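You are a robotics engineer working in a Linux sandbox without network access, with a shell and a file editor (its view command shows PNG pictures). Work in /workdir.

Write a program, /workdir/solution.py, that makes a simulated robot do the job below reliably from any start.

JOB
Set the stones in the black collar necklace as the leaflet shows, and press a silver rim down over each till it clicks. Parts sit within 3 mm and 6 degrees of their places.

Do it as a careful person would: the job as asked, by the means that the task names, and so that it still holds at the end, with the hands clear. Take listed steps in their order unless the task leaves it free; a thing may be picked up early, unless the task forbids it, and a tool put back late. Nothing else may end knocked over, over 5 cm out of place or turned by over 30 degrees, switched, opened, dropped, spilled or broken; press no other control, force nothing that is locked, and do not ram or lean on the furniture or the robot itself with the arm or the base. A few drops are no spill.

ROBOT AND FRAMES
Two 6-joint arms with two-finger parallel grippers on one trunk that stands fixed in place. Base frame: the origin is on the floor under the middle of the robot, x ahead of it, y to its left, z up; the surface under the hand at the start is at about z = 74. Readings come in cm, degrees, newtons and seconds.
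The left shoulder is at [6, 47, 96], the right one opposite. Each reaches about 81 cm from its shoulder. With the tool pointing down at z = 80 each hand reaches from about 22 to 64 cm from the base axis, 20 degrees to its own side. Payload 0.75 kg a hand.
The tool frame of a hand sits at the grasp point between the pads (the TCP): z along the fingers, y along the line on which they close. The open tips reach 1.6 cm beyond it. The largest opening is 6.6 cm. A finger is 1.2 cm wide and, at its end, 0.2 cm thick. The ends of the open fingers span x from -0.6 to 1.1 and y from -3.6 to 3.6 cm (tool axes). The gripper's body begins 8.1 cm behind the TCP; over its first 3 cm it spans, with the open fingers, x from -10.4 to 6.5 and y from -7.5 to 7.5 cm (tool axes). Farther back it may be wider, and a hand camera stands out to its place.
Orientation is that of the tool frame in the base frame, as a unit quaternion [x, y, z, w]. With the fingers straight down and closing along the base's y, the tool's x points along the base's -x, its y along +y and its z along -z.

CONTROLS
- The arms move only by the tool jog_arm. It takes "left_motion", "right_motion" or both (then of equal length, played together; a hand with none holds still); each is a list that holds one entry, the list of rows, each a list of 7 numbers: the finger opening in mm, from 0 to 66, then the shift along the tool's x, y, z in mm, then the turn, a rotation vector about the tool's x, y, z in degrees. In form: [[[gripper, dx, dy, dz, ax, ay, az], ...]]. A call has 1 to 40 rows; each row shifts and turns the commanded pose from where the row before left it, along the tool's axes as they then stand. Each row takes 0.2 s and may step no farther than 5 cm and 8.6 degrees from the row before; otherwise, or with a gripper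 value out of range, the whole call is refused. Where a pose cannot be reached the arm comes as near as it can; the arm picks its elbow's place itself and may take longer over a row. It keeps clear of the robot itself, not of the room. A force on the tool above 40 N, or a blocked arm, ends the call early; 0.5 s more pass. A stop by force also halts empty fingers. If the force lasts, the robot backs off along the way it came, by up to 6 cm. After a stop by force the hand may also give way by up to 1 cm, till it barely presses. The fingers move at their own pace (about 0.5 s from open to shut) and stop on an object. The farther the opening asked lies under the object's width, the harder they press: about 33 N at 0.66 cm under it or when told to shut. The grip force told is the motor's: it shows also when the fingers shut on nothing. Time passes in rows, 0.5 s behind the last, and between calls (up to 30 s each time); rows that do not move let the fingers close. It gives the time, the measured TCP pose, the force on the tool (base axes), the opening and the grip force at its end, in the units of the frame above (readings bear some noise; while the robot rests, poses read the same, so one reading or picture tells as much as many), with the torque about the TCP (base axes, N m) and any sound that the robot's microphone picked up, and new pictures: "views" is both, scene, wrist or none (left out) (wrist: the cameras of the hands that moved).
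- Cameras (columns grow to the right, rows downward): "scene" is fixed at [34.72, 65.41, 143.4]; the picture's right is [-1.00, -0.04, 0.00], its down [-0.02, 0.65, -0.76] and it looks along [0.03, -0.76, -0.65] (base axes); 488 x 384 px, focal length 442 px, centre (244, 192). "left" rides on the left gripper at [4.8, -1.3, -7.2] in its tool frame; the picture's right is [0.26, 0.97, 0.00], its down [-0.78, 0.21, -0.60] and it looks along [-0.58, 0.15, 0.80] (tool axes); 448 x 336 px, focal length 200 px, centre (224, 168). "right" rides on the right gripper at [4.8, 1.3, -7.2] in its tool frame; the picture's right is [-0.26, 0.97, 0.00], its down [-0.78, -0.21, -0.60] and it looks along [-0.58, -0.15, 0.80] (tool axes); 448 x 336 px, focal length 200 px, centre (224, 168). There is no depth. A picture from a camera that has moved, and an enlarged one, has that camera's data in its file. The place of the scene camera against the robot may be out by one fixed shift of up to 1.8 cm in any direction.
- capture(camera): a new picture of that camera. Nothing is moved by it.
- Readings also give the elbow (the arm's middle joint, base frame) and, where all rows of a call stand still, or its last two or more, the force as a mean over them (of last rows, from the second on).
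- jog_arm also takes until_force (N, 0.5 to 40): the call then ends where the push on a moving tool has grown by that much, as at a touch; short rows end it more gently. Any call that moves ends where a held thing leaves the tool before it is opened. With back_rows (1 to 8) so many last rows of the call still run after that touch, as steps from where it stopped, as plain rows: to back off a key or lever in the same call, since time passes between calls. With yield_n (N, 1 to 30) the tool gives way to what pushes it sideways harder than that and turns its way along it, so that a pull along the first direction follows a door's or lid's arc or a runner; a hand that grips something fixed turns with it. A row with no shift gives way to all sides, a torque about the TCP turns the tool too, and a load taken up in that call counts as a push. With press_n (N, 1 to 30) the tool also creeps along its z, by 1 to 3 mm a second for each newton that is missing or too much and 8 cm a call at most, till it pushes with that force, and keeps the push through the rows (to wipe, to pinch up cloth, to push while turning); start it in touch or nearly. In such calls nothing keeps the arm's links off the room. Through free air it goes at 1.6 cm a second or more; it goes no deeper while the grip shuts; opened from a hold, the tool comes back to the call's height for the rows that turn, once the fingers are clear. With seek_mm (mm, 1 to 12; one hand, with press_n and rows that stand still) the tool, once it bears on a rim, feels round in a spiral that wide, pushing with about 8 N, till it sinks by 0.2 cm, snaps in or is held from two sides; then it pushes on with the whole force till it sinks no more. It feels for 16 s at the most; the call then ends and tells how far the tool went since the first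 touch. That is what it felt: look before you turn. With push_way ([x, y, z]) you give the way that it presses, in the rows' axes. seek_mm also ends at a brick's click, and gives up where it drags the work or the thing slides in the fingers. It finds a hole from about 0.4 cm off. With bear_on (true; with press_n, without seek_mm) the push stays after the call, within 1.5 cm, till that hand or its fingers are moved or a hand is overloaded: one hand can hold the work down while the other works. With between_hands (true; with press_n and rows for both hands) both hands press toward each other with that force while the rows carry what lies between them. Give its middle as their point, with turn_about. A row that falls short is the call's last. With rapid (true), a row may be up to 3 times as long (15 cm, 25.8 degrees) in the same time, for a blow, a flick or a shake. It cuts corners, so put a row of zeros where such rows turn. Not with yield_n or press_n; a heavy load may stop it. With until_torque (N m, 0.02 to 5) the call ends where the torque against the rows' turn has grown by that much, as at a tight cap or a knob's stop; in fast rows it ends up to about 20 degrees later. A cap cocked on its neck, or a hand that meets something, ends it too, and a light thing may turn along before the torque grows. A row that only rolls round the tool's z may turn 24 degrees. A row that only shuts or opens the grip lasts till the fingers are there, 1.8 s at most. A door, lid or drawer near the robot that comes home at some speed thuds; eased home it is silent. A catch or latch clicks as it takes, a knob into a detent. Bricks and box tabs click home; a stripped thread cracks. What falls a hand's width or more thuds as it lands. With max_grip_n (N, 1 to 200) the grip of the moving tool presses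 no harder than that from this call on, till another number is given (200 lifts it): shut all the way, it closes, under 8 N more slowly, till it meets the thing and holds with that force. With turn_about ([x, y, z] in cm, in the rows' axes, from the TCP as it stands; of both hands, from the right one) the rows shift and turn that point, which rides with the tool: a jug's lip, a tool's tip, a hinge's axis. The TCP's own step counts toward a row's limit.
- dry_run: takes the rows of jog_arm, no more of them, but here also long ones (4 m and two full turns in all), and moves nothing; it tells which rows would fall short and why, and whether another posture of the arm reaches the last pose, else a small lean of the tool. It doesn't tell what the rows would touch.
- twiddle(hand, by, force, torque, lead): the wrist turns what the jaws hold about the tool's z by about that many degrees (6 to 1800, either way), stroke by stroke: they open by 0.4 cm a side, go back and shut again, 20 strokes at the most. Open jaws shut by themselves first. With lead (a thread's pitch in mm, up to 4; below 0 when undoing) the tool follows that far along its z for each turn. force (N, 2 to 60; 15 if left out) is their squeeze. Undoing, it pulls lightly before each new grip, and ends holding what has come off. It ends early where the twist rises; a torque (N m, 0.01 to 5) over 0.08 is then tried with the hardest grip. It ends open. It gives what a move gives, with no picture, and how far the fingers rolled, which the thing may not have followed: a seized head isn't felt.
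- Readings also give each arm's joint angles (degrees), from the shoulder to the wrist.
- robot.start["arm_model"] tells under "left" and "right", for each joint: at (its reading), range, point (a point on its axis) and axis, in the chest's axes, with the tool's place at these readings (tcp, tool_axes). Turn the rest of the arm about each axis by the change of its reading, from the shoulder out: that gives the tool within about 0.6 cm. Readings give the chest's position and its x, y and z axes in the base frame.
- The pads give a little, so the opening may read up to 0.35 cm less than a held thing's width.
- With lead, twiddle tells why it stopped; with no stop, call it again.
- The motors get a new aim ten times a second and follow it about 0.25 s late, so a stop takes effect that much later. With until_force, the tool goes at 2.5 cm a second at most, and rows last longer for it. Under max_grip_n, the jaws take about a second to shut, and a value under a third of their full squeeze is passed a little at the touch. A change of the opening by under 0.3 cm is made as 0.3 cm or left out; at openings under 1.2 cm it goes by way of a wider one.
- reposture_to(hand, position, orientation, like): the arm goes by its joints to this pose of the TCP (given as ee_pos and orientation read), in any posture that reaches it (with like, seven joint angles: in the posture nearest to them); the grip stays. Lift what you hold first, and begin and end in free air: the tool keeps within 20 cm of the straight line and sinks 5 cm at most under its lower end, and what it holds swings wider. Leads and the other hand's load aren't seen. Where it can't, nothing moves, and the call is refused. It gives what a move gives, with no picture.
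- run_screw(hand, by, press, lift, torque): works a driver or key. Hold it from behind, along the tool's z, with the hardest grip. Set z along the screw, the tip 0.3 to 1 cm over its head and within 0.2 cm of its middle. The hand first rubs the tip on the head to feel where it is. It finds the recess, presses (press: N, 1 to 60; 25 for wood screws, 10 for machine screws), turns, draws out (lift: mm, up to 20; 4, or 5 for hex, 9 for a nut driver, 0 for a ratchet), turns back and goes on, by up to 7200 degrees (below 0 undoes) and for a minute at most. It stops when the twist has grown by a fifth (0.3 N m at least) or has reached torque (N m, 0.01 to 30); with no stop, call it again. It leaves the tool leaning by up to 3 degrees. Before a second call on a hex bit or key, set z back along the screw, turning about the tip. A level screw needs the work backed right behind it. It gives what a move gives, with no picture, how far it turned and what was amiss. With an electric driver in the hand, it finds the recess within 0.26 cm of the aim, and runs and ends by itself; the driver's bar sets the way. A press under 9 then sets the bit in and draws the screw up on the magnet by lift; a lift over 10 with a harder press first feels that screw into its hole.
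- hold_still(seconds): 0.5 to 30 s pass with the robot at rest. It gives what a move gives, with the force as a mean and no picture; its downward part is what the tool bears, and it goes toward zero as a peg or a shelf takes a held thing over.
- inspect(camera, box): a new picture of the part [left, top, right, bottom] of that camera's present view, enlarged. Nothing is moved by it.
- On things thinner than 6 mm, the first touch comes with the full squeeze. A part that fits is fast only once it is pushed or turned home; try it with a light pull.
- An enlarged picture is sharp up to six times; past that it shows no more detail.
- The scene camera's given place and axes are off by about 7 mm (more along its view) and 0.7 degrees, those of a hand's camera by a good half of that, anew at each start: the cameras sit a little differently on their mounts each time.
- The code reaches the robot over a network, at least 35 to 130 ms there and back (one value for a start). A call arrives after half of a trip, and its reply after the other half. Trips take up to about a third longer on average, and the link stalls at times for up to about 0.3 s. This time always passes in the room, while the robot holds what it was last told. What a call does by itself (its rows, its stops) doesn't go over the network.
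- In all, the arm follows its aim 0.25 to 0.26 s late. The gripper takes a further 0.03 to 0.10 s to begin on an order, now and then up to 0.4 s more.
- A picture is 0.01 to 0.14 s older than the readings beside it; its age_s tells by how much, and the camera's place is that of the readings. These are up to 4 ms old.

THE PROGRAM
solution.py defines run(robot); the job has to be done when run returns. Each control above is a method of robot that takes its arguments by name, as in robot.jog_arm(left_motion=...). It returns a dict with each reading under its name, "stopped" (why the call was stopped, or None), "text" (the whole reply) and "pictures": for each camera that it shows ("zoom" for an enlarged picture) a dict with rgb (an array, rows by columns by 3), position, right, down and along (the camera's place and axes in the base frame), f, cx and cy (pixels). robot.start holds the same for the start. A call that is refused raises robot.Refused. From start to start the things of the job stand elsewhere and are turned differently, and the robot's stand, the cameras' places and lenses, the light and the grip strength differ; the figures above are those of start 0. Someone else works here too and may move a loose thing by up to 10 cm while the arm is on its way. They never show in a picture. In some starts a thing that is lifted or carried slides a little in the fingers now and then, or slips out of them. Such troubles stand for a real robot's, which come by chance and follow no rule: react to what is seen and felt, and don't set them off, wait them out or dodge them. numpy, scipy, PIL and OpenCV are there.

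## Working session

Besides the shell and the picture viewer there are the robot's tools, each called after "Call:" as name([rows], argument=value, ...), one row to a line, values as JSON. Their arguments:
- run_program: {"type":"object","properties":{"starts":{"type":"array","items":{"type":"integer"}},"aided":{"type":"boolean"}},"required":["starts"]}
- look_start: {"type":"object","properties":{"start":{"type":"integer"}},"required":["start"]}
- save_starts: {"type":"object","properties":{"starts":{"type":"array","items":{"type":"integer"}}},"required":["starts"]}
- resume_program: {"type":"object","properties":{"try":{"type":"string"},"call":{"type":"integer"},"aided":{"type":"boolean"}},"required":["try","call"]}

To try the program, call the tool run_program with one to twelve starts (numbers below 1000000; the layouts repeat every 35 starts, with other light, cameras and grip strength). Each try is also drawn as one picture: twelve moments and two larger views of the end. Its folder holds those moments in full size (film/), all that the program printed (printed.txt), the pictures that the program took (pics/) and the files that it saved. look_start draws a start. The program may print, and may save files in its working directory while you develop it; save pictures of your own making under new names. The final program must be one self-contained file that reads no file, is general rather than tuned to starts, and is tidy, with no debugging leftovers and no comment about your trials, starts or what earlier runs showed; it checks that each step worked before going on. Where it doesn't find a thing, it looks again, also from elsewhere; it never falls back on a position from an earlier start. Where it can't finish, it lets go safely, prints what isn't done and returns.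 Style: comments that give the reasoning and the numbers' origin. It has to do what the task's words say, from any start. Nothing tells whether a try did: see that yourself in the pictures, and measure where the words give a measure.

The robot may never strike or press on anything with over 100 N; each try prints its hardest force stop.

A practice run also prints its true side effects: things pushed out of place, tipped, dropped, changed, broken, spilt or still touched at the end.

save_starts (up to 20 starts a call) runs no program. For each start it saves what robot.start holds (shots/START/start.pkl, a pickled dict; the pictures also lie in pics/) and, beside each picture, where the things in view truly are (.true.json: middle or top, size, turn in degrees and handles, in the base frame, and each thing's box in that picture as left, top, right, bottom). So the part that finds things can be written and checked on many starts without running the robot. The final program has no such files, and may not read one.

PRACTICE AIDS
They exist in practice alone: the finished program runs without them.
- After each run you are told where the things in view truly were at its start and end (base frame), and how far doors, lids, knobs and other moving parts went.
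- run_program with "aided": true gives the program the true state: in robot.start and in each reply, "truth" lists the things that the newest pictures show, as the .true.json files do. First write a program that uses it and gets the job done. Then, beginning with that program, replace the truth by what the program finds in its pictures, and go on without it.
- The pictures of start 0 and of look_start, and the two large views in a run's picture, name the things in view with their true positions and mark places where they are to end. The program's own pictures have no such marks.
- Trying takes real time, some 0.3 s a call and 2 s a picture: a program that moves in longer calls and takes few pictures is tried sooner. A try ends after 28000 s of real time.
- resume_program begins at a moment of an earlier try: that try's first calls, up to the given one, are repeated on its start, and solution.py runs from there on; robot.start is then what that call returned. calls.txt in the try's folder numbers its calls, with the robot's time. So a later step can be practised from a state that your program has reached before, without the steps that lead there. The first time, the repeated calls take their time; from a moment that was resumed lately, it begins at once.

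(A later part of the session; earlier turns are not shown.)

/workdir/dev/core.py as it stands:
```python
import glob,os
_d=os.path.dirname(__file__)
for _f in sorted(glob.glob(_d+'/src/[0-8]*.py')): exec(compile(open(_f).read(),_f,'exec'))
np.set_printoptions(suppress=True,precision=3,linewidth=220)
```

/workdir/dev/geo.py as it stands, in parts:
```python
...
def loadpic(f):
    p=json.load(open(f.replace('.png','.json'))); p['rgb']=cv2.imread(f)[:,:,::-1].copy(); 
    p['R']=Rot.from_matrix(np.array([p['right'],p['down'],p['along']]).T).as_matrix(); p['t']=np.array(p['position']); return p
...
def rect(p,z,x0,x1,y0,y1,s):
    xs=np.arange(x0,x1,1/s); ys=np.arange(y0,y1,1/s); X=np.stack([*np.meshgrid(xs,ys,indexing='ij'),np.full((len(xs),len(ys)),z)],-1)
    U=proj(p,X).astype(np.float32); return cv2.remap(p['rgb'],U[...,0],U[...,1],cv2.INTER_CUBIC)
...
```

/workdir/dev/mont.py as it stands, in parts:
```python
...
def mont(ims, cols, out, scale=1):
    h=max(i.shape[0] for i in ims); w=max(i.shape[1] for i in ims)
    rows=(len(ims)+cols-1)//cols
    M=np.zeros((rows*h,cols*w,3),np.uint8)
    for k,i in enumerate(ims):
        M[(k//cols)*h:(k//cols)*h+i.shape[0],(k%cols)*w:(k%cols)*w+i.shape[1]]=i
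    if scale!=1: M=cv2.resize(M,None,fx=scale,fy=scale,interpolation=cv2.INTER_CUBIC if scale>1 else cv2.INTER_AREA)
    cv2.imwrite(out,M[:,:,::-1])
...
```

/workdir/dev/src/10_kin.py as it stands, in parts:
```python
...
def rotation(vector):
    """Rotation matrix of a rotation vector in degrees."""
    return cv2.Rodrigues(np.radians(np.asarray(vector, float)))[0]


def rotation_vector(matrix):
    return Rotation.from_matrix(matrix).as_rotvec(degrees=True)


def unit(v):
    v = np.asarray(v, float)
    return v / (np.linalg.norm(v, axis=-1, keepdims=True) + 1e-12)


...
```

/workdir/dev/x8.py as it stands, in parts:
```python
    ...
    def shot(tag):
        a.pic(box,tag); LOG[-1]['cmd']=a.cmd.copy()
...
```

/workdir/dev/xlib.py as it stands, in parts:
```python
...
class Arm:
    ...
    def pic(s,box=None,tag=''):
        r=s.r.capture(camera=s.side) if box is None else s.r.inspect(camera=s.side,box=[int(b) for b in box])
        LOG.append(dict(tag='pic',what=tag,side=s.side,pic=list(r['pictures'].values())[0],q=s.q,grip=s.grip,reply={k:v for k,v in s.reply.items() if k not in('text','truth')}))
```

```bash
cd /workdir/dev; cat > src/20_vision.py <<'E'
# ---------------------------------------------------------------- pictures and outline fitting
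# Everything is found by laying the outline of a known shape over a picture. An outline is a tuple of
# points, their tangents and the length that each point stands for. A pose is (position, axes).
def shifted(pose, twist):
    """The pose shifted (cm) and turned about its own origin (degrees), both in base axes."""
    return pose[0] + twist[:3], rotation(twist[3:]) @ pose[1]


def twist_between(pose, other):
    return np.r_[other[0] - pose[0], rotation_vector(other[1] @ pose[1].T)]


def compose(outer, inner):
    return outer[0] + outer[1] @ inner[0], outer[1] @ inner[1]


def relative(outer, pose):
    return outer[1].T @ (pose[0] - outer[0]), outer[1].T @ pose[1]


def polyline(points, spacing):
    """Outline along the straight pieces between the points."""
    pieces = []
    for a, b in zip(points[:-1], points[1:]):
        a, b = np.asarray(a, float), np.asarray(b, float)
        n = int(np.ceil(np.linalg.norm(b - a) / spacing))
        pieces.append((a + np.outer((np.arange(n) + .5) / n, b - a), np.tile(unit(b - a), (n, 1)),
                       np.full(n, np.linalg.norm(b - a) / n)))
    return joined(pieces)


def circle(centre, radius, spacing):
    n = int(np.ceil(2 * np.pi * radius / spacing))
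    a = (np.arange(n) + .5) * 2 * np.pi / n
    return (centre + radius * np.c_[np.cos(a), np.sin(a), 0 * a], np.c_[-np.sin(a), np.cos(a), 0 * a],
            np.full(n, 2 * np.pi * radius / n))


def joined(outlines):
    return tuple(np.concatenate(column) for column in zip(*outlines))


def only(outline, keep):
    return tuple(column[keep] for column in outline)


def placed(outline, pose):
    return outline[0] @ pose[1].T + pose[0], outline[1] @ pose[1].T, outline[2]


def lookup(image, pixels):
    """Values of an image between its pixels; pixels has the shape (rows, columns, 2)."""
    return cv2.remap(image, pixels.astype(np.float32), None, cv2.INTER_LINEAR, borderMode=cv2.BORDER_REPLICATE)


class Picture:
    """A picture with its camera's pose and a mask of what the fingers leave free."""

    def __init__(self, shot, pose, blocks=()):
        self.rgb = np.ascontiguousarray(shot["rgb"])
        self.focal = shot["f"]
        self.centre = np.array([shot["cx"], shot["cy"]]) - .5
        self.pose = pose
        self.smooth = cv2.GaussianBlur(self.rgb.astype(np.float32), (0, 0), .8)
        self.free = np.zeros(self.rgb.shape[:2], np.uint8)
        self.free[3:-3, 3:-3] = 1
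        self.fields = {}
        for corners in blocks:
            self.block(corners)

    def block(self, corners):
        """Mask out the convex hull of these points."""
        pixels = np.clip(self.project(corners), -2e4, 2e4).astype(np.int32)
        cv2.fillConvexPoly(self.free, cv2.convexHull(pixels), 0)

    def project(self, points):
        v = (points - self.pose[0]) @ self.pose[1]
        return v[..., :2] / np.maximum(v[..., 2:], .3) * self.focal + self.centre

    def ray(self, pixel):
        v = (np.asarray(pixel, float) - self.centre) / self.focal
        return unit(np.concatenate([v, np.ones(v.shape[:-1] + (1,))], -1) @ self.pose[1].T)

    def at_height(self, pixel, z):
        ray = self.ray(pixel)
        return self.pose[0] + ray * (z - self.pose[0][2]) / np.minimum(ray[..., 2:], -1e-3)

    def scale(self, point):
        """Pixels per cm at that point."""
        return self.focal / max((point - self.pose[0]) @ self.pose[1][:, 2], .3)

    def shows(self, points):
        u, v = np.clip(self.project(points), 0, np.array(self.free.shape[::-1]) - 1).round().astype(int).T
        return self.free[v, u] > 0

    def trace(self, outline):
        """Pixels, unit normals and lengths (pixels) of an outline."""
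        pixels = self.project(outline[0])
        along = (self.project(outline[0] + .01 * outline[1]) - pixels) * 100
        return pixels, unit(along)[:, ::-1] * [1, -1], np.linalg.norm(along, axis=1) * outline[2]

    def edges(self, pixels, normals, reach):
        """The best edge within reach along each normal: its offset and its contrast (0 for none)."""
        steps = np.arange(-np.ceil(reach) - 1, np.ceil(reach) + 1.1, .5)
        line = pixels[:, None] + steps[:, None] * normals[:, None]
        along = normals[:, None, ::-1] * [1, -1]
        profile = sum(lookup(self.smooth, line + k * along) for k in (-1.5, 0, 1.5)) / 3
        slope = np.linalg.norm(profile[:, 2:] - profile[:, :-2], axis=2) / (profile.mean((1, 2))[:, None] + 20)
        before, middle, after = slope[:, :-2], slope[:, 1:-1], slope[:, 2:]
        steps = steps[2:-2]
        merit = np.sqrt(np.minimum(middle, .3)) * np.exp(-(steps / reach) ** 2) * (middle >= before) * (middle > after)
        best = np.arange(len(pixels)), merit.argmax(1)
        a, b, c = before[best], middle[best], after[best]
        offsets = steps[best[1]] + .25 * np.clip((a - c) / (a - 2 * b + c - 1e-9), -1, 1)
        return offsets, np.where(merit[best] > 0, b, 0)

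    def field(self, shrink):
        """Edge directions as doubled angles, near 1 in size on a clear edge and 0 on plain ground."""
        if shrink not in self.fields:
            tone = cv2.GaussianBlur(np.log(self.smooth + 20), (0, 0), .45 * shrink)
            dx, dy = (cv2.Sobel(tone, cv2.CV_32F, *d, scale=shrink / 8) for d in ((1, 0), (0, 1)))
            z = (dx * dx - dy * dy).sum(2) + 2j * (dx * dy).sum(2)
            # Only what stands out against its surroundings counts, so soft shadows drop out.
            floor = .025 ** 2 + .6 * cv2.GaussianBlur(abs(z), (0, 0), 1.6 * shrink)
            self.fields[shrink] = (z / (abs(z) + floor)).astype(np.complex64)
        return self.fields[shrink] * self.free

    def slide(self, outlines, reach, shrink):
        """For each outline its best shift in the picture within reach, and the edge length that it then covers."""
        field, n = self.field(shrink), int(np.ceil(reach / shrink))
        pad = 2 * n * shrink + 2
        field = np.pad(field, pad)
        grid = np.stack(np.meshgrid(*[np.arange(-n, n + 1) * shrink] * 2), -1).reshape(-1, 2)
        flat, width = field.ravel(), field.shape[1]
        results = []
        for outline in outlines:
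            pixels, normals, lengths = self.trace(outline)
            at = np.clip(pixels.round().astype(int) + pad, n * shrink, np.array(field.shape[::-1]) - n * shrink - 1)
            weights = (lengths * (normals[:, 0] - 1j * normals[:, 1]) ** 2).astype(np.complex64)
            score = (weights @ flat[(at @ [1, width])[:, None] + grid @ [1, width]]).real
            results.append((grid[score.argmax()], score.max()))
        return results

    def carried(self, pose, shift):
        """The pose swung about the camera so that its image moves by this many pixels."""
        old, new = unit(pose[0] - self.pose[0]), self.ray(self.project(pose[0]) + shift)
        return self.pose[0] + new * np.linalg.norm(pose[0] - self.pose[0]), pose[1], np.degrees(np.cross(old, new))


@dataclass
class Fit:
    pose: tuple
    information: np.ndarray  # of the twist, from the edges alone
    length: float            # cm of outline in view
    matched: float           # cm of it that lie on an edge


def align(picture, outline_at, pose, spread, reaches, expected=None):
    """Pull a rigid outline onto the picture's edges; spread is how far (cm, degrees) it may lie from expected."""
    expected = expected or pose
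    prior = np.diag(1 / np.square(spread)) if np.ndim(spread) == 1 else np.linalg.inv(spread)
    for reach in reaches:
        outline = outline_at(pose)
        outline = only(outline, picture.shows(outline[0]))
        if len(outline[0]) < 8:
            return Fit(pose, np.zeros((6, 6)), 0, 0)
        pixels, normals, lengths = picture.trace(outline)
        offsets, contrast = picture.edges(pixels, normals, reach)
        local = (outline[0] - picture.pose[0]) @ picture.pose[1]
        pull = np.c_[normals, -(normals * local[:, :2]).sum(1) / local[:, 2]] * picture.focal / local[:, 2:]
        pull = pull @ picture.pose[1].T
        slopes = np.c_[pull, np.radians(np.cross(outline[0] - pose[0], pull))]
        # Edge errors hang together over some 20 pixels, so that length counts as one sample of 0.5 pixels.
        clear = contrast ** 2 / (contrast ** 2 + .03 ** 2)
        trust = clear * lengths / 20 / .5 ** 2
        off, twist = twist_between(expected, pose), np.zeros(6)
        for _ in range(4):
            miss = offsets - slopes @ twist
            weights = trust / (1 + (miss / max(.6, reach / 3)) ** 2) ** 2
            information = slopes.T @ (slopes * weights[:, None])
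            twist = np.linalg.solve(information + prior, slopes.T @ (weights * offsets) - prior @ off)
        pose = shifted(pose, twist)
    near = np.exp(-((offsets - slopes @ twist) / max(1.2, reach / 2)) ** 2)
    scale = picture.scale(pose[0])
    return Fit(pose, information, lengths.sum() / scale, (clear * near * lengths).sum() / scale)

E
cat > src/00_head.py <<'E'
from dataclasses import dataclass

import cv2
import numpy as np
from scipy.optimize import least_squares
from scipy.spatial.transform import Rotation

E
cat > src/15_shapes_hand.py <<'E'
# ---------------------------------------------------------------- the hand's shape
# Measured in enlarged wrist pictures at several openings: the finger ends in an edge from x = -0.145 to
# 0.845 that is 0.164 thick; the slopes say how its four sides run back from there, per cm along -z.
TIP_Z, TIP_BACK, TIP_FRONT, TIP_THICK = 1.6, -.145, .845, .164
SLOPE_FRONT, SLOPE_BACK, SLOPE_OUTER, SLOPE_INNER = .19, .334, .46, .092


def finger_section(side, opening, back, margin=0.):
    """The four corners of one finger (side is 1 or -1), that far behind its end, in the tool frame."""
    inner = opening / 2 - .01
    return np.array([[x, side * y, TIP_Z - back + (margin if back == 0 else 0)]
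                     for x in (TIP_BACK - SLOPE_BACK * back - margin, TIP_FRONT + SLOPE_FRONT * back + margin)
                     for y in (inner + SLOPE_INNER * back - margin, inner + TIP_THICK + SLOPE_OUTER * back + margin)])

E
cat > vis.py <<'E'
from core import *
def draw(pic,outlines,s=2,cols=((0,255,0),(255,0,255),(0,255,255))):
    im=cv2.resize((pic.rgb*(.6+.4*pic.free[...,None])).astype(np.uint8),None,fx=s,fy=s,interpolation=cv2.INTER_CUBIC)
    for o,c in zip(outlines,cols*10):
        for u in pic.project(o[0]):
            if abs(u).max()<3000: cv2.circle(im,(int((u[0]+.5)*s*16-8),int((u[1]+.5)*s*16-8)),14,c,-1,cv2.LINE_AA,4)
    return im
def campose(c): return np.array(c['position'],float),Rotation.from_matrix(np.array([c['right'],c['down'],c['along']]).T).as_matrix()
E
cat > v3.py <<'E'
from vis import *; import pickle; from mont import mont; import geo
p=geo.loadpic('../runs/009_start12/pics/003_zoom.png'); p2=geo.loadpic('../runs/009_start12/pics/004_zoom.png')
ims=[]
for q in (p,p2):
    im=geo.rect(q,75.55,45,67,-11,11,42)
    ims.append(im)
mont(ims,2,'m.png'); print(p['position'],p['f'])
E
python v3.py
```

```text
[31.2, 15.68, 173.43] 2791.7
```

View /workdir/dev/m.png

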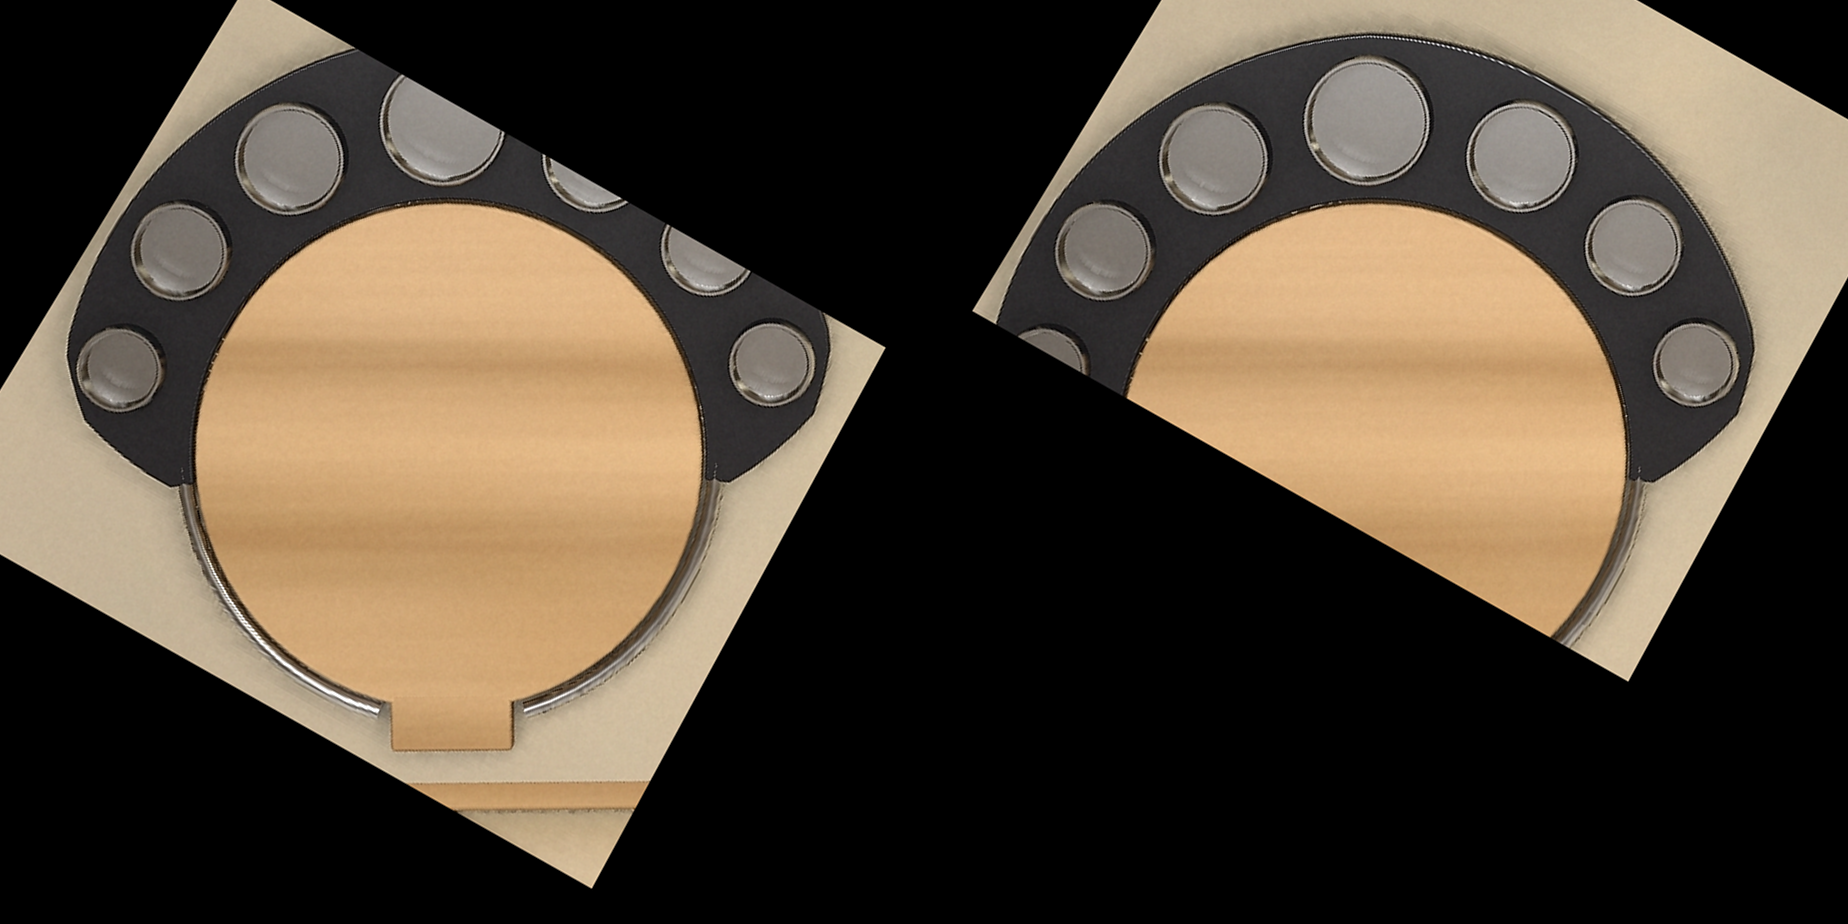

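```bash
cd /workdir && ls -la . dev dev/src runs | head -120
```

```text
.:
total 40
drwxr-xr-x  7 agent agent 4096 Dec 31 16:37 .
drwxr-xr-x 22 root  root  4096 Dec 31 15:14 ..
drwxr-xr-x  3 agent agent 4096 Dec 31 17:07 dev
drwxr-xr-x  2 agent agent 4096 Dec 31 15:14 pics
drwxr-xr-x 21 agent agent 4096 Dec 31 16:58 runs
drwxr-xr-x 37 agent agent 4096 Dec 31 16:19 shots
-rw-r--r--  1 agent agent 7823 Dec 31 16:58 solution.py
drwxr-xr-x  3 agent agent 4096 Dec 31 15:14 start0

dev:
total 12816
drwxr-xr-x 3 agent agent    4096 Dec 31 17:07 .
drwxr-xr-x 7 agent agent    4096 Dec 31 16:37 ..
-rw-r--r-- 1 agent agent    1719 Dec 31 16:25 akin.py
-rw-r--r-- 1 agent agent    1741 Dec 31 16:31 cal1.py
-rw-r--r-- 1 agent agent  125183 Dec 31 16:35 cal2.pkl
-rw-r--r-- 1 agent agent    3521 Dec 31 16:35 cal2.py
-rw-r--r-- 1 agent agent    1868 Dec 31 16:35 cal3.py
-rw-r--r-- 1 agent agent     196 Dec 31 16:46 core.py
-rw-r--r-- 1 agent agent     851 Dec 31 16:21 e1.py
-rw-r--r-- 1 agent agent     425 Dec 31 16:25 e2.py
-rw-r--r-- 1 agent agent     980 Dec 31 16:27 e3.py
-rw-r--r-- 1 agent agent     997 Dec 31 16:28 e4.py
-rw-r--r-- 1 agent agent    1196 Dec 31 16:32 e5.py
-rw-r--r-- 1 agent agent    3325 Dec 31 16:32 explib.py
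-rw-r--r-- 1 agent agent    1031 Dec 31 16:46 f1.py
-rw-r--r-- 1 agent agent     637 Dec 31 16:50 f2.py
-rw-r--r-- 1 agent agent     938 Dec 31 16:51 f3.py
-rw-r--r-- 1 agent agent     328 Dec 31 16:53 f4.py
-rw-r--r-- 1 agent agent    1095 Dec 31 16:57 f5.py
-rw-r--r-- 1 agent agent     617 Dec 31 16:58 f6.py
-rw-r--r-- 1 agent agent    1309 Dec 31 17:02 f7.py
-rw-r--r-- 1 agent agent    1329 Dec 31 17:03 f8.py
-rw-r--r-- 1 agent agent    2553 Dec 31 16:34 g1.py
-rw-r--r-- 1 agent agent     427 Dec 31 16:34 g2.py
-rw-r--r-- 1 agent agent    2117 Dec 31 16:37 g3.py
-rw-r--r-- 1 agent agent    2975 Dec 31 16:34 geo.py
-rw-r--r-- 1 agent agent    1493 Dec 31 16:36 k1.py
-rw-r--r-- 1 agent agent    1231 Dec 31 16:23 kin.py
-rw-r--r-- 1 agent agent 1149240 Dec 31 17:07 m.png
-rw-r--r-- 1 agent agent 1278793 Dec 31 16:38 m1.png
-rw-r--r-- 1 agent agent     829 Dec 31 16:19 mont.py
-rw-r--r-- 1 agent agent    1103 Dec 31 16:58 plot.py
-rw-r--r-- 1 agent agent     545 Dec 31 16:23 pm.py
-rw-r--r-- 1 agent agent 3513157 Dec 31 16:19 scenes0.png
-rw-r--r-- 1 agent agent 3639773 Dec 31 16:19 scenes1.png
-rw-r--r-- 1 agent agent 3224868 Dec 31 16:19 scenes2.png
drwxr-xr-x 2 agent agent    4096 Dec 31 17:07 src
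-rw-r--r-- 1 agent agent     631 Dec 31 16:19 truth.py
-rw-r--r-- 1 agent agent    1262 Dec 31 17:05 v1.py
-rw-r--r-- 1 agent agent    4313 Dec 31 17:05 v2.py
-rw-r--r-- 1 agent agent     313 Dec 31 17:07 v3.py
-rw-r--r-- 1 agent agent     544 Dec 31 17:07 vis.py
-rw-r--r-- 1 agent agent    1014 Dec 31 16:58 x10.py
-rw-r--r-- 1 agent agent    4705 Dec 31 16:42 x6.py
-rw-r--r-- 1 agent agent    1226 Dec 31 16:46 x7.py
-rw-r--r-- 1 agent agent     746 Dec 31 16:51 x8.py
-rw-r--r-- 1 agent agent    1083 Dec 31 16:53 x9.py
-rw-r--r-- 1 agent agent    3211 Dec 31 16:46 xlib.py

dev/src:
total 32
drwxr-xr-x 2 agent agent 4096 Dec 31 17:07 .
drwxr-xr-x 3 agent agent 4096 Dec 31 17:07 ..
-rw-r--r-- 1 agent agent  152 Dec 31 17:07 00_head.py
-rw-r--r-- 1 agent agent 3481 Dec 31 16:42 10_kin.py
-rw-r--r-- 1 agent agent  925 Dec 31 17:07 15_shapes_hand.py
-rw-r--r-- 1 agent agent 9016 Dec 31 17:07 20_vision.py

runs:
total 84
drwxr-xr-x 21 agent agent 4096 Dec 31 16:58 .
drwxr-xr-x  7 agent agent 4096 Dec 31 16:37 ..
drwxr-xr-x  3 agent agent 4096 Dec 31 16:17 002_start1
drwxr-xr-x  4 agent agent 4096 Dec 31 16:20 004_start12
drwxr-xr-x  4 agent agent 4096 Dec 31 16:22 005_start12
drwxr-xr-x  4 agent agent 4096 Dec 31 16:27 006_start12
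drwxr-xr-x  4 agent agent 4096 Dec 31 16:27 006_start25
drwxr-xr-x  4 agent agent 4096 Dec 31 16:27 006_start3
drwxr-xr-x  4 agent agent 4096 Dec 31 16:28 007_start12
drwxr-xr-x  4 agent agent 4096 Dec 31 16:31 008_start12
drwxr-xr-x  4 agent agent 4096 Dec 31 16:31 008_start25
drwxr-xr-x  4 agent agent 4096 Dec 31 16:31 008_start7
drwxr-xr-x  4 agent agent 4096 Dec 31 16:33 009_start12
drwxr-xr-x  4 agent agent 4096 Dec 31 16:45 010_start12
drwxr-xr-x  4 agent agent 4096 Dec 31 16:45 010_start16
drwxr-xr-x  4 agent agent 4096 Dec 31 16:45 010_start25
drwxr-xr-x  4 agent agent 4096 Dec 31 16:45 010_start3
drwxr-xr-x  4 agent agent 4096 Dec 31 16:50 011_start12
drwxr-xr-x  4 agent agent 4096 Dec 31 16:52 012_start12
drwxr-xr-x  4 agent agent 4096 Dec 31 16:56 013_start12
drwxr-xr-x  4 agent agent 4096 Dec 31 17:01 014_start12
```

```bash
cd /workdir/dev && cat src/00_head.py src/10_kin.py src/15_shapes_hand.py src/20_vision.py core.py vis.py
```

```text
from dataclasses import dataclass

import cv2
import numpy as np
from scipy.optimize import least_squares
from scipy.spatial.transform import Rotation

# ---------------------------------------------------------------- kinematics
# Link lengths, the bend of the upper arm and the ranges follow from robot.start["arm_model"].
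# The arm has six joints; the third of the seven readings is always zero.
UPPER_ARM, UPPER_BEND, FOREARM, HAND = 30.585, 11.227, 30.0, 19.974
Q_MIN = np.array([-175., -104, 2, -175, -105, -175])
Q_MAX = np.array([175., 70, 178, 175, 126, 175])
REAL_JOINTS = [0, 1, 3, 4, 5, 6]
MIRROR = {"left": -1, "right": 1}
SHOULDER = {"left": np.array([6., 47, 96]), "right": np.array([6., -47, 96])}
UP = np.array([0., 0, 1])


def turn(axis, degrees):
    """Rotation matrices about base axis 0, 1 or 2; takes arrays of angles too."""
    a = np.radians(degrees)
    i, j = (axis + 1) % 3, (axis + 2) % 3
    m = np.zeros(np.shape(a) + (3, 3))
    m[..., axis, axis] = 1
    m[..., i, i] = m[..., j, j] = np.cos(a)
    m[..., j, i] = np.sin(a)
    m[..., i, j] = -np.sin(a)
    return m


def rotation(vector):
    """Rotation matrix of a rotation vector in degrees."""
    return cv2.Rodrigues(np.radians(np.asarray(vector, float)))[0]


def rotation_vector(matrix):
    return Rotation.from_matrix(matrix).as_rotvec(degrees=True)


def unit(v):
    v = np.asarray(v, float)
    return v / (np.linalg.norm(v, axis=-1, keepdims=True) + 1e-12)


def angle_between(a, b):
    return np.degrees(np.arccos(np.clip(np.sum(unit(a) * unit(b), -1), -1, 1)))


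def links(side, q):
    """Elbow, wrist centre, TCP and tool axes for joint angles q (one set or many)."""
    q, m = np.asarray(q, float), MIRROR[side]
    waist = turn(2, m * q[..., 0])
    forearm = waist @ turn(1, q[..., 1] + q[..., 2])
    axes = forearm @ turn(2, m * q[..., 3]) @ turn(1, q[..., 4]) @ turn(2, m * q[..., 5])
    elbow = SHOULDER[side] + UPPER_ARM * (waist @ turn(1, q[..., 1] + UPPER_BEND))[..., 2]
    wrist = elbow + FOREARM * forearm[..., 2]
    return elbow, wrist, wrist + HAND * axes[..., 2], axes


def forward(side, q):
    return links(side, q)[2:]


def inverse(side, position, axes):
    """Joint angles with the elbow up and the wrist bent down; NaN where out of reach."""
    m = MIRROR[side]
    w = position - HAND * axes[..., 2] - SHOULDER[side]
    cosine = (np.sum(w * w, -1) - UPPER_ARM ** 2 - FOREARM ** 2) / (2 * UPPER_ARM * FOREARM)
    bend = np.arccos(np.where(abs(cosine) <= 1, cosine, np.nan))
    heading = np.degrees(np.arctan2(w[..., 1], w[..., 0]))
    shoulder = np.degrees(np.arctan2(np.hypot(w[..., 0], w[..., 1]), w[..., 2])
                          - np.arctan2(FOREARM * np.sin(bend), UPPER_ARM + FOREARM * cosine)) - UPPER_BEND
    elbow = np.degrees(bend) + UPPER_BEND
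    r = np.swapaxes(turn(2, heading) @ turn(1, shoulder + elbow), -1, -2) @ axes
    wrist = np.degrees([m * np.arctan2(r[..., 1, 2], r[..., 0, 2]), np.arccos(np.clip(r[..., 2, 2], -1, 1)),
                        m * np.arctan2(r[..., 2, 1], -r[..., 2, 0])])
    return np.stack([m * heading, shoulder, elbow, *wrist], -1)


def jacobian(side, q):
    """Shift (cm) and turn (degrees) of the tool per degree of each joint."""
    position, axes = forward(side, q + np.vstack([np.zeros(6), 1e-3 * np.eye(6)]))
    return np.vstack([(position[1:] - position[0]).T, rotation_vector(axes[1:] @ axes[0].T).T]) / 1e-3


def tool_axes(heading, lean):
    """Fingers down, closing level and leaning toward the heading; a positive lean raises the camera."""
    return turn(2, heading) @ turn(1, 180 - np.asarray(lean, float)) @ turn(2, 180)

# ---------------------------------------------------------------- the hand's shape
# Measured in enlarged wrist pictures at several openings: the finger ends in an edge from x = -0.145 to
# 0.845 that is 0.164 thick; the slopes say how its four sides run back from there, per cm along -z.
TIP_Z, TIP_BACK, TIP_FRONT, TIP_THICK = 1.6, -.145, .845, .164
SLOPE_FRONT, SLOPE_BACK, SLOPE_OUTER, SLOPE_INNER = .19, .334, .46, .092


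def finger_section(side, opening, back, margin=0.):
    """The four corners of one finger (side is 1 or -1), that far behind its end, in the tool frame."""
    inner = opening / 2 - .01
    return np.array([[x, side * y, TIP_Z - back + (margin if back == 0 else 0)]
                     for x in (TIP_BACK - SLOPE_BACK * back - margin, TIP_FRONT + SLOPE_FRONT * back + margin)
                     for y in (inner + SLOPE_INNER * back - margin, inner + TIP_THICK + SLOPE_OUTER * back + margin)])

# ---------------------------------------------------------------- pictures and outline fitting
# Everything is found by laying the outline of a known shape over a picture. An outline is a tuple of
# points, their tangents and the length that each point stands for. A pose is (position, axes).
def shifted(pose, twist):
    """The pose shifted (cm) and turned about its own origin (degrees), both in base axes."""
    return pose[0] + twist[:3], rotation(twist[3:]) @ pose[1]


def twist_between(pose, other):
    return np.r_[other[0] - pose[0], rotation_vector(other[1] @ pose[1].T)]


def compose(outer, inner):
    return outer[0] + outer[1] @ inner[0], outer[1] @ inner[1]


def relative(outer, pose):
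    return outer[1].T @ (pose[0] - outer[0]), outer[1].T @ pose[1]


def polyline(points, spacing):
    """Outline along the straight pieces between the points."""
    pieces = []
    for a, b in zip(points[:-1], points[1:]):
        a, b = np.asarray(a, float), np.asarray(b, float)
        n = int(np.ceil(np.linalg.norm(b - a) / spacing))
        pieces.append((a + np.outer((np.arange(n) + .5) / n, b - a), np.tile(unit(b - a), (n, 1)),
                       np.full(n, np.linalg.norm(b - a) / n)))
    return joined(pieces)


def circle(centre, radius, spacing):
    n = int(np.ceil(2 * np.pi * radius / spacing))
    a = (np.arange(n) + .5) * 2 * np.pi / n
    return (centre + radius * np.c_[np.cos(a), np.sin(a), 0 * a], np.c_[-np.sin(a), np.cos(a), 0 * a],
            np.full(n, 2 * np.pi * radius / n))


def joined(outlines):
    return tuple(np.concatenate(column) for column in zip(*outlines))


def only(outline, keep):
    return tuple(column[keep] for column in outline)


def placed(outline, pose):
    return outline[0] @ pose[1].T + pose[0], outline[1] @ pose[1].T, outline[2]


def lookup(image, pixels):
    """Values of an image between its pixels; pixels has the shape (rows, columns, 2)."""
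    return cv2.remap(image, pixels.astype(np.float32), None, cv2.INTER_LINEAR, borderMode=cv2.BORDER_REPLICATE)


class Picture:
    """A picture with its camera's pose and a mask of what the fingers leave free."""

    def __init__(self, shot, pose, blocks=()):
        self.rgb = np.ascontiguousarray(shot["rgb"])
        self.focal = shot["f"]
        self.centre = np.array([shot["cx"], shot["cy"]]) - .5
        self.pose = pose
        self.smooth = cv2.GaussianBlur(self.rgb.astype(np.float32), (0, 0), .8)
        self.free = np.zeros(self.rgb.shape[:2], np.uint8)
        self.free[3:-3, 3:-3] = 1
        self.fields = {}
        for corners in blocks:
            self.block(corners)

    def block(self, corners):
        """Mask out the convex hull of these points."""
        pixels = np.clip(self.project(corners), -2e4, 2e4).astype(np.int32)
        cv2.fillConvexPoly(self.free, cv2.convexHull(pixels), 0)

    def project(self, points):
        v = (points - self.pose[0]) @ self.pose[1]
        return v[..., :2] / np.maximum(v[..., 2:], .3) * self.focal + self.centre

    def ray(self, pixel):
        v = (np.asarray(pixel, float) - self.centre) / self.focal
        return unit(np.concatenate([v, np.ones(v.shape[:-1] + (1,))], -1) @ self.pose[1].T)

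    def at_height(self, pixel, z):
        ray = self.ray(pixel)
        return self.pose[0] + ray * (z - self.pose[0][2]) / np.minimum(ray[..., 2:], -1e-3)

    def scale(self, point):
        """Pixels per cm at that point."""
        return self.focal / max((point - self.pose[0]) @ self.pose[1][:, 2], .3)

    def shows(self, points):
        u, v = np.clip(self.project(points), 0, np.array(self.free.shape[::-1]) - 1).round().astype(int).T
        return self.free[v, u] > 0

    def trace(self, outline):
        """Pixels, unit normals and lengths (pixels) of an outline."""
        pixels = self.project(outline[0])
        along = (self.project(outline[0] + .01 * outline[1]) - pixels) * 100
        return pixels, unit(along)[:, ::-1] * [1, -1], np.linalg.norm(along, axis=1) * outline[2]

    def edges(self, pixels, normals, reach):
        """The best edge within reach along each normal: its offset and its contrast (0 for none)."""
        steps = np.arange(-np.ceil(reach) - 1, np.ceil(reach) + 1.1, .5)
        line = pixels[:, None] + steps[:, None] * normals[:, None]
        along = normals[:, None, ::-1] * [1, -1]
        profile = sum(lookup(self.smooth, line + k * along) for k in (-1.5, 0, 1.5)) / 3
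        slope = np.linalg.norm(profile[:, 2:] - profile[:, :-2], axis=2) / (profile.mean((1, 2))[:, None] + 20)
        before, middle, after = slope[:, :-2], slope[:, 1:-1], slope[:, 2:]
        steps = steps[2:-2]
        merit = np.sqrt(np.minimum(middle, .3)) * np.exp(-(steps / reach) ** 2) * (middle >= before) * (middle > after)
        best = np.arange(len(pixels)), merit.argmax(1)
        a, b, c = before[best], middle[best], after[best]
        offsets = steps[best[1]] + .25 * np.clip((a - c) / (a - 2 * b + c - 1e-9), -1, 1)
        return offsets, np.where(merit[best] > 0, b, 0)

    def field(self, shrink):
        """Edge directions as doubled angles, near 1 in size on a clear edge and 0 on plain ground."""
        if shrink not in self.fields:
            tone = cv2.GaussianBlur(np.log(self.smooth + 20), (0, 0), .45 * shrink)
            dx, dy = (cv2.Sobel(tone, cv2.CV_32F, *d, scale=shrink / 8) for d in ((1, 0), (0, 1)))
            z = (dx * dx - dy * dy).sum(2) + 2j * (dx * dy).sum(2)
            # Only what stands out against its surroundings counts, so soft shadows drop out.
            floor = .025 ** 2 + .6 * cv2.GaussianBlur(abs(z), (0, 0), 1.6 * shrink)
            self.fields[shrink] = (z / (abs(z) + floor)).astype(np.complex64)
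        return self.fields[shrink] * self.free

    def slide(self, outlines, reach, shrink):
        """For each outline its best shift in the picture within reach, and the edge length that it then covers."""
        field, n = self.field(shrink), int(np.ceil(reach / shrink))
        pad = 2 * n * shrink + 2
        field = np.pad(field, pad)
        grid = np.stack(np.meshgrid(*[np.arange(-n, n + 1) * shrink] * 2), -1).reshape(-1, 2)
        flat, width = field.ravel(), field.shape[1]
        results = []
        for outline in outlines:
            pixels, normals, lengths = self.trace(outline)
            at = np.clip(pixels.round().astype(int) + pad, n * shrink, np.array(field.shape[::-1]) - n * shrink - 1)
            weights = (lengths * (normals[:, 0] - 1j * normals[:, 1]) ** 2).astype(np.complex64)
            score = (weights @ flat[(at @ [1, width])[:, None] + grid @ [1, width]]).real
            results.append((grid[score.argmax()], score.max()))
        return results

    def carried(self, pose, shift):
        """The pose swung about the camera so that its image moves by this many pixels."""
        old, new = unit(pose[0] - self.pose[0]), self.ray(self.project(pose[0]) + shift)
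        return self.pose[0] + new * np.linalg.norm(pose[0] - self.pose[0]), pose[1], np.degrees(np.cross(old, new))


@dataclass
class Fit:
    pose: tuple
    information: np.ndarray  # of the twist, from the edges alone
    length: float            # cm of outline in view
    matched: float           # cm of it that lie on an edge


def align(picture, outline_at, pose, spread, reaches, expected=None):
    """Pull a rigid outline onto the picture's edges; spread is how far (cm, degrees) it may lie from expected."""
    expected = expected or pose
    prior = np.diag(1 / np.square(spread)) if np.ndim(spread) == 1 else np.linalg.inv(spread)
    for reach in reaches:
        outline = outline_at(pose)
        outline = only(outline, picture.shows(outline[0]))
        if len(outline[0]) < 8:
            return Fit(pose, np.zeros((6, 6)), 0, 0)
        pixels, normals, lengths = picture.trace(outline)
        offsets, contrast = picture.edges(pixels, normals, reach)
        local = (outline[0] - picture.pose[0]) @ picture.pose[1]
        pull = np.c_[normals, -(normals * local[:, :2]).sum(1) / local[:, 2]] * picture.focal / local[:, 2:]
        pull = pull @ picture.pose[1].T
        slopes = np.c_[pull, np.radians(np.cross(outline[0] - pose[0], pull))]
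        # Edge errors hang together over some 20 pixels, so that length counts as one sample of 0.5 pixels.
        clear = contrast ** 2 / (contrast ** 2 + .03 ** 2)
        trust = clear * lengths / 20 / .5 ** 2
        off, twist = twist_between(expected, pose), np.zeros(6)
        for _ in range(4):
            miss = offsets - slopes @ twist
            weights = trust / (1 + (miss / max(.6, reach / 3)) ** 2) ** 2
            information = slopes.T @ (slopes * weights[:, None])
            twist = np.linalg.solve(information + prior, slopes.T @ (weights * offsets) - prior @ off)
        pose = shifted(pose, twist)
    near = np.exp(-((offsets - slopes @ twist) / max(1.2, reach / 2)) ** 2)
    scale = picture.scale(pose[0])
    return Fit(pose, information, lengths.sum() / scale, (clear * near * lengths).sum() / scale)

import glob,os
_d=os.path.dirname(__file__)
for _f in sorted(glob.glob(_d+'/src/[0-8]*.py')): exec(compile(open(_f).read(),_f,'exec'))
np.set_printoptions(suppress=True,precision=3,linewidth=220)
from core import *
def draw(pic,outlines,s=2,cols=((0,255,0),(255,0,255),(0,255,255))):
    im=cv2.resize((pic.rgb*(.6+.4*pic.free[...,None])).astype(np.uint8),None,fx=s,fy=s,interpolation=cv2.INTER_CUBIC)
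    for o,c in zip(outlines,cols*10):
        for u in pic.project(o[0]):
            if abs(u).max()<3000: cv2.circle(im,(int((u[0]+.5)*s*16-8),int((u[1]+.5)*s*16-8)),14,c,-1,cv2.LINE_AA,4)
    return im
def campose(c): return np.array(c['position'],float),Rotation.from_matrix(np.array([c['right'],c['down'],c['along']]).T).as_matrix()
```

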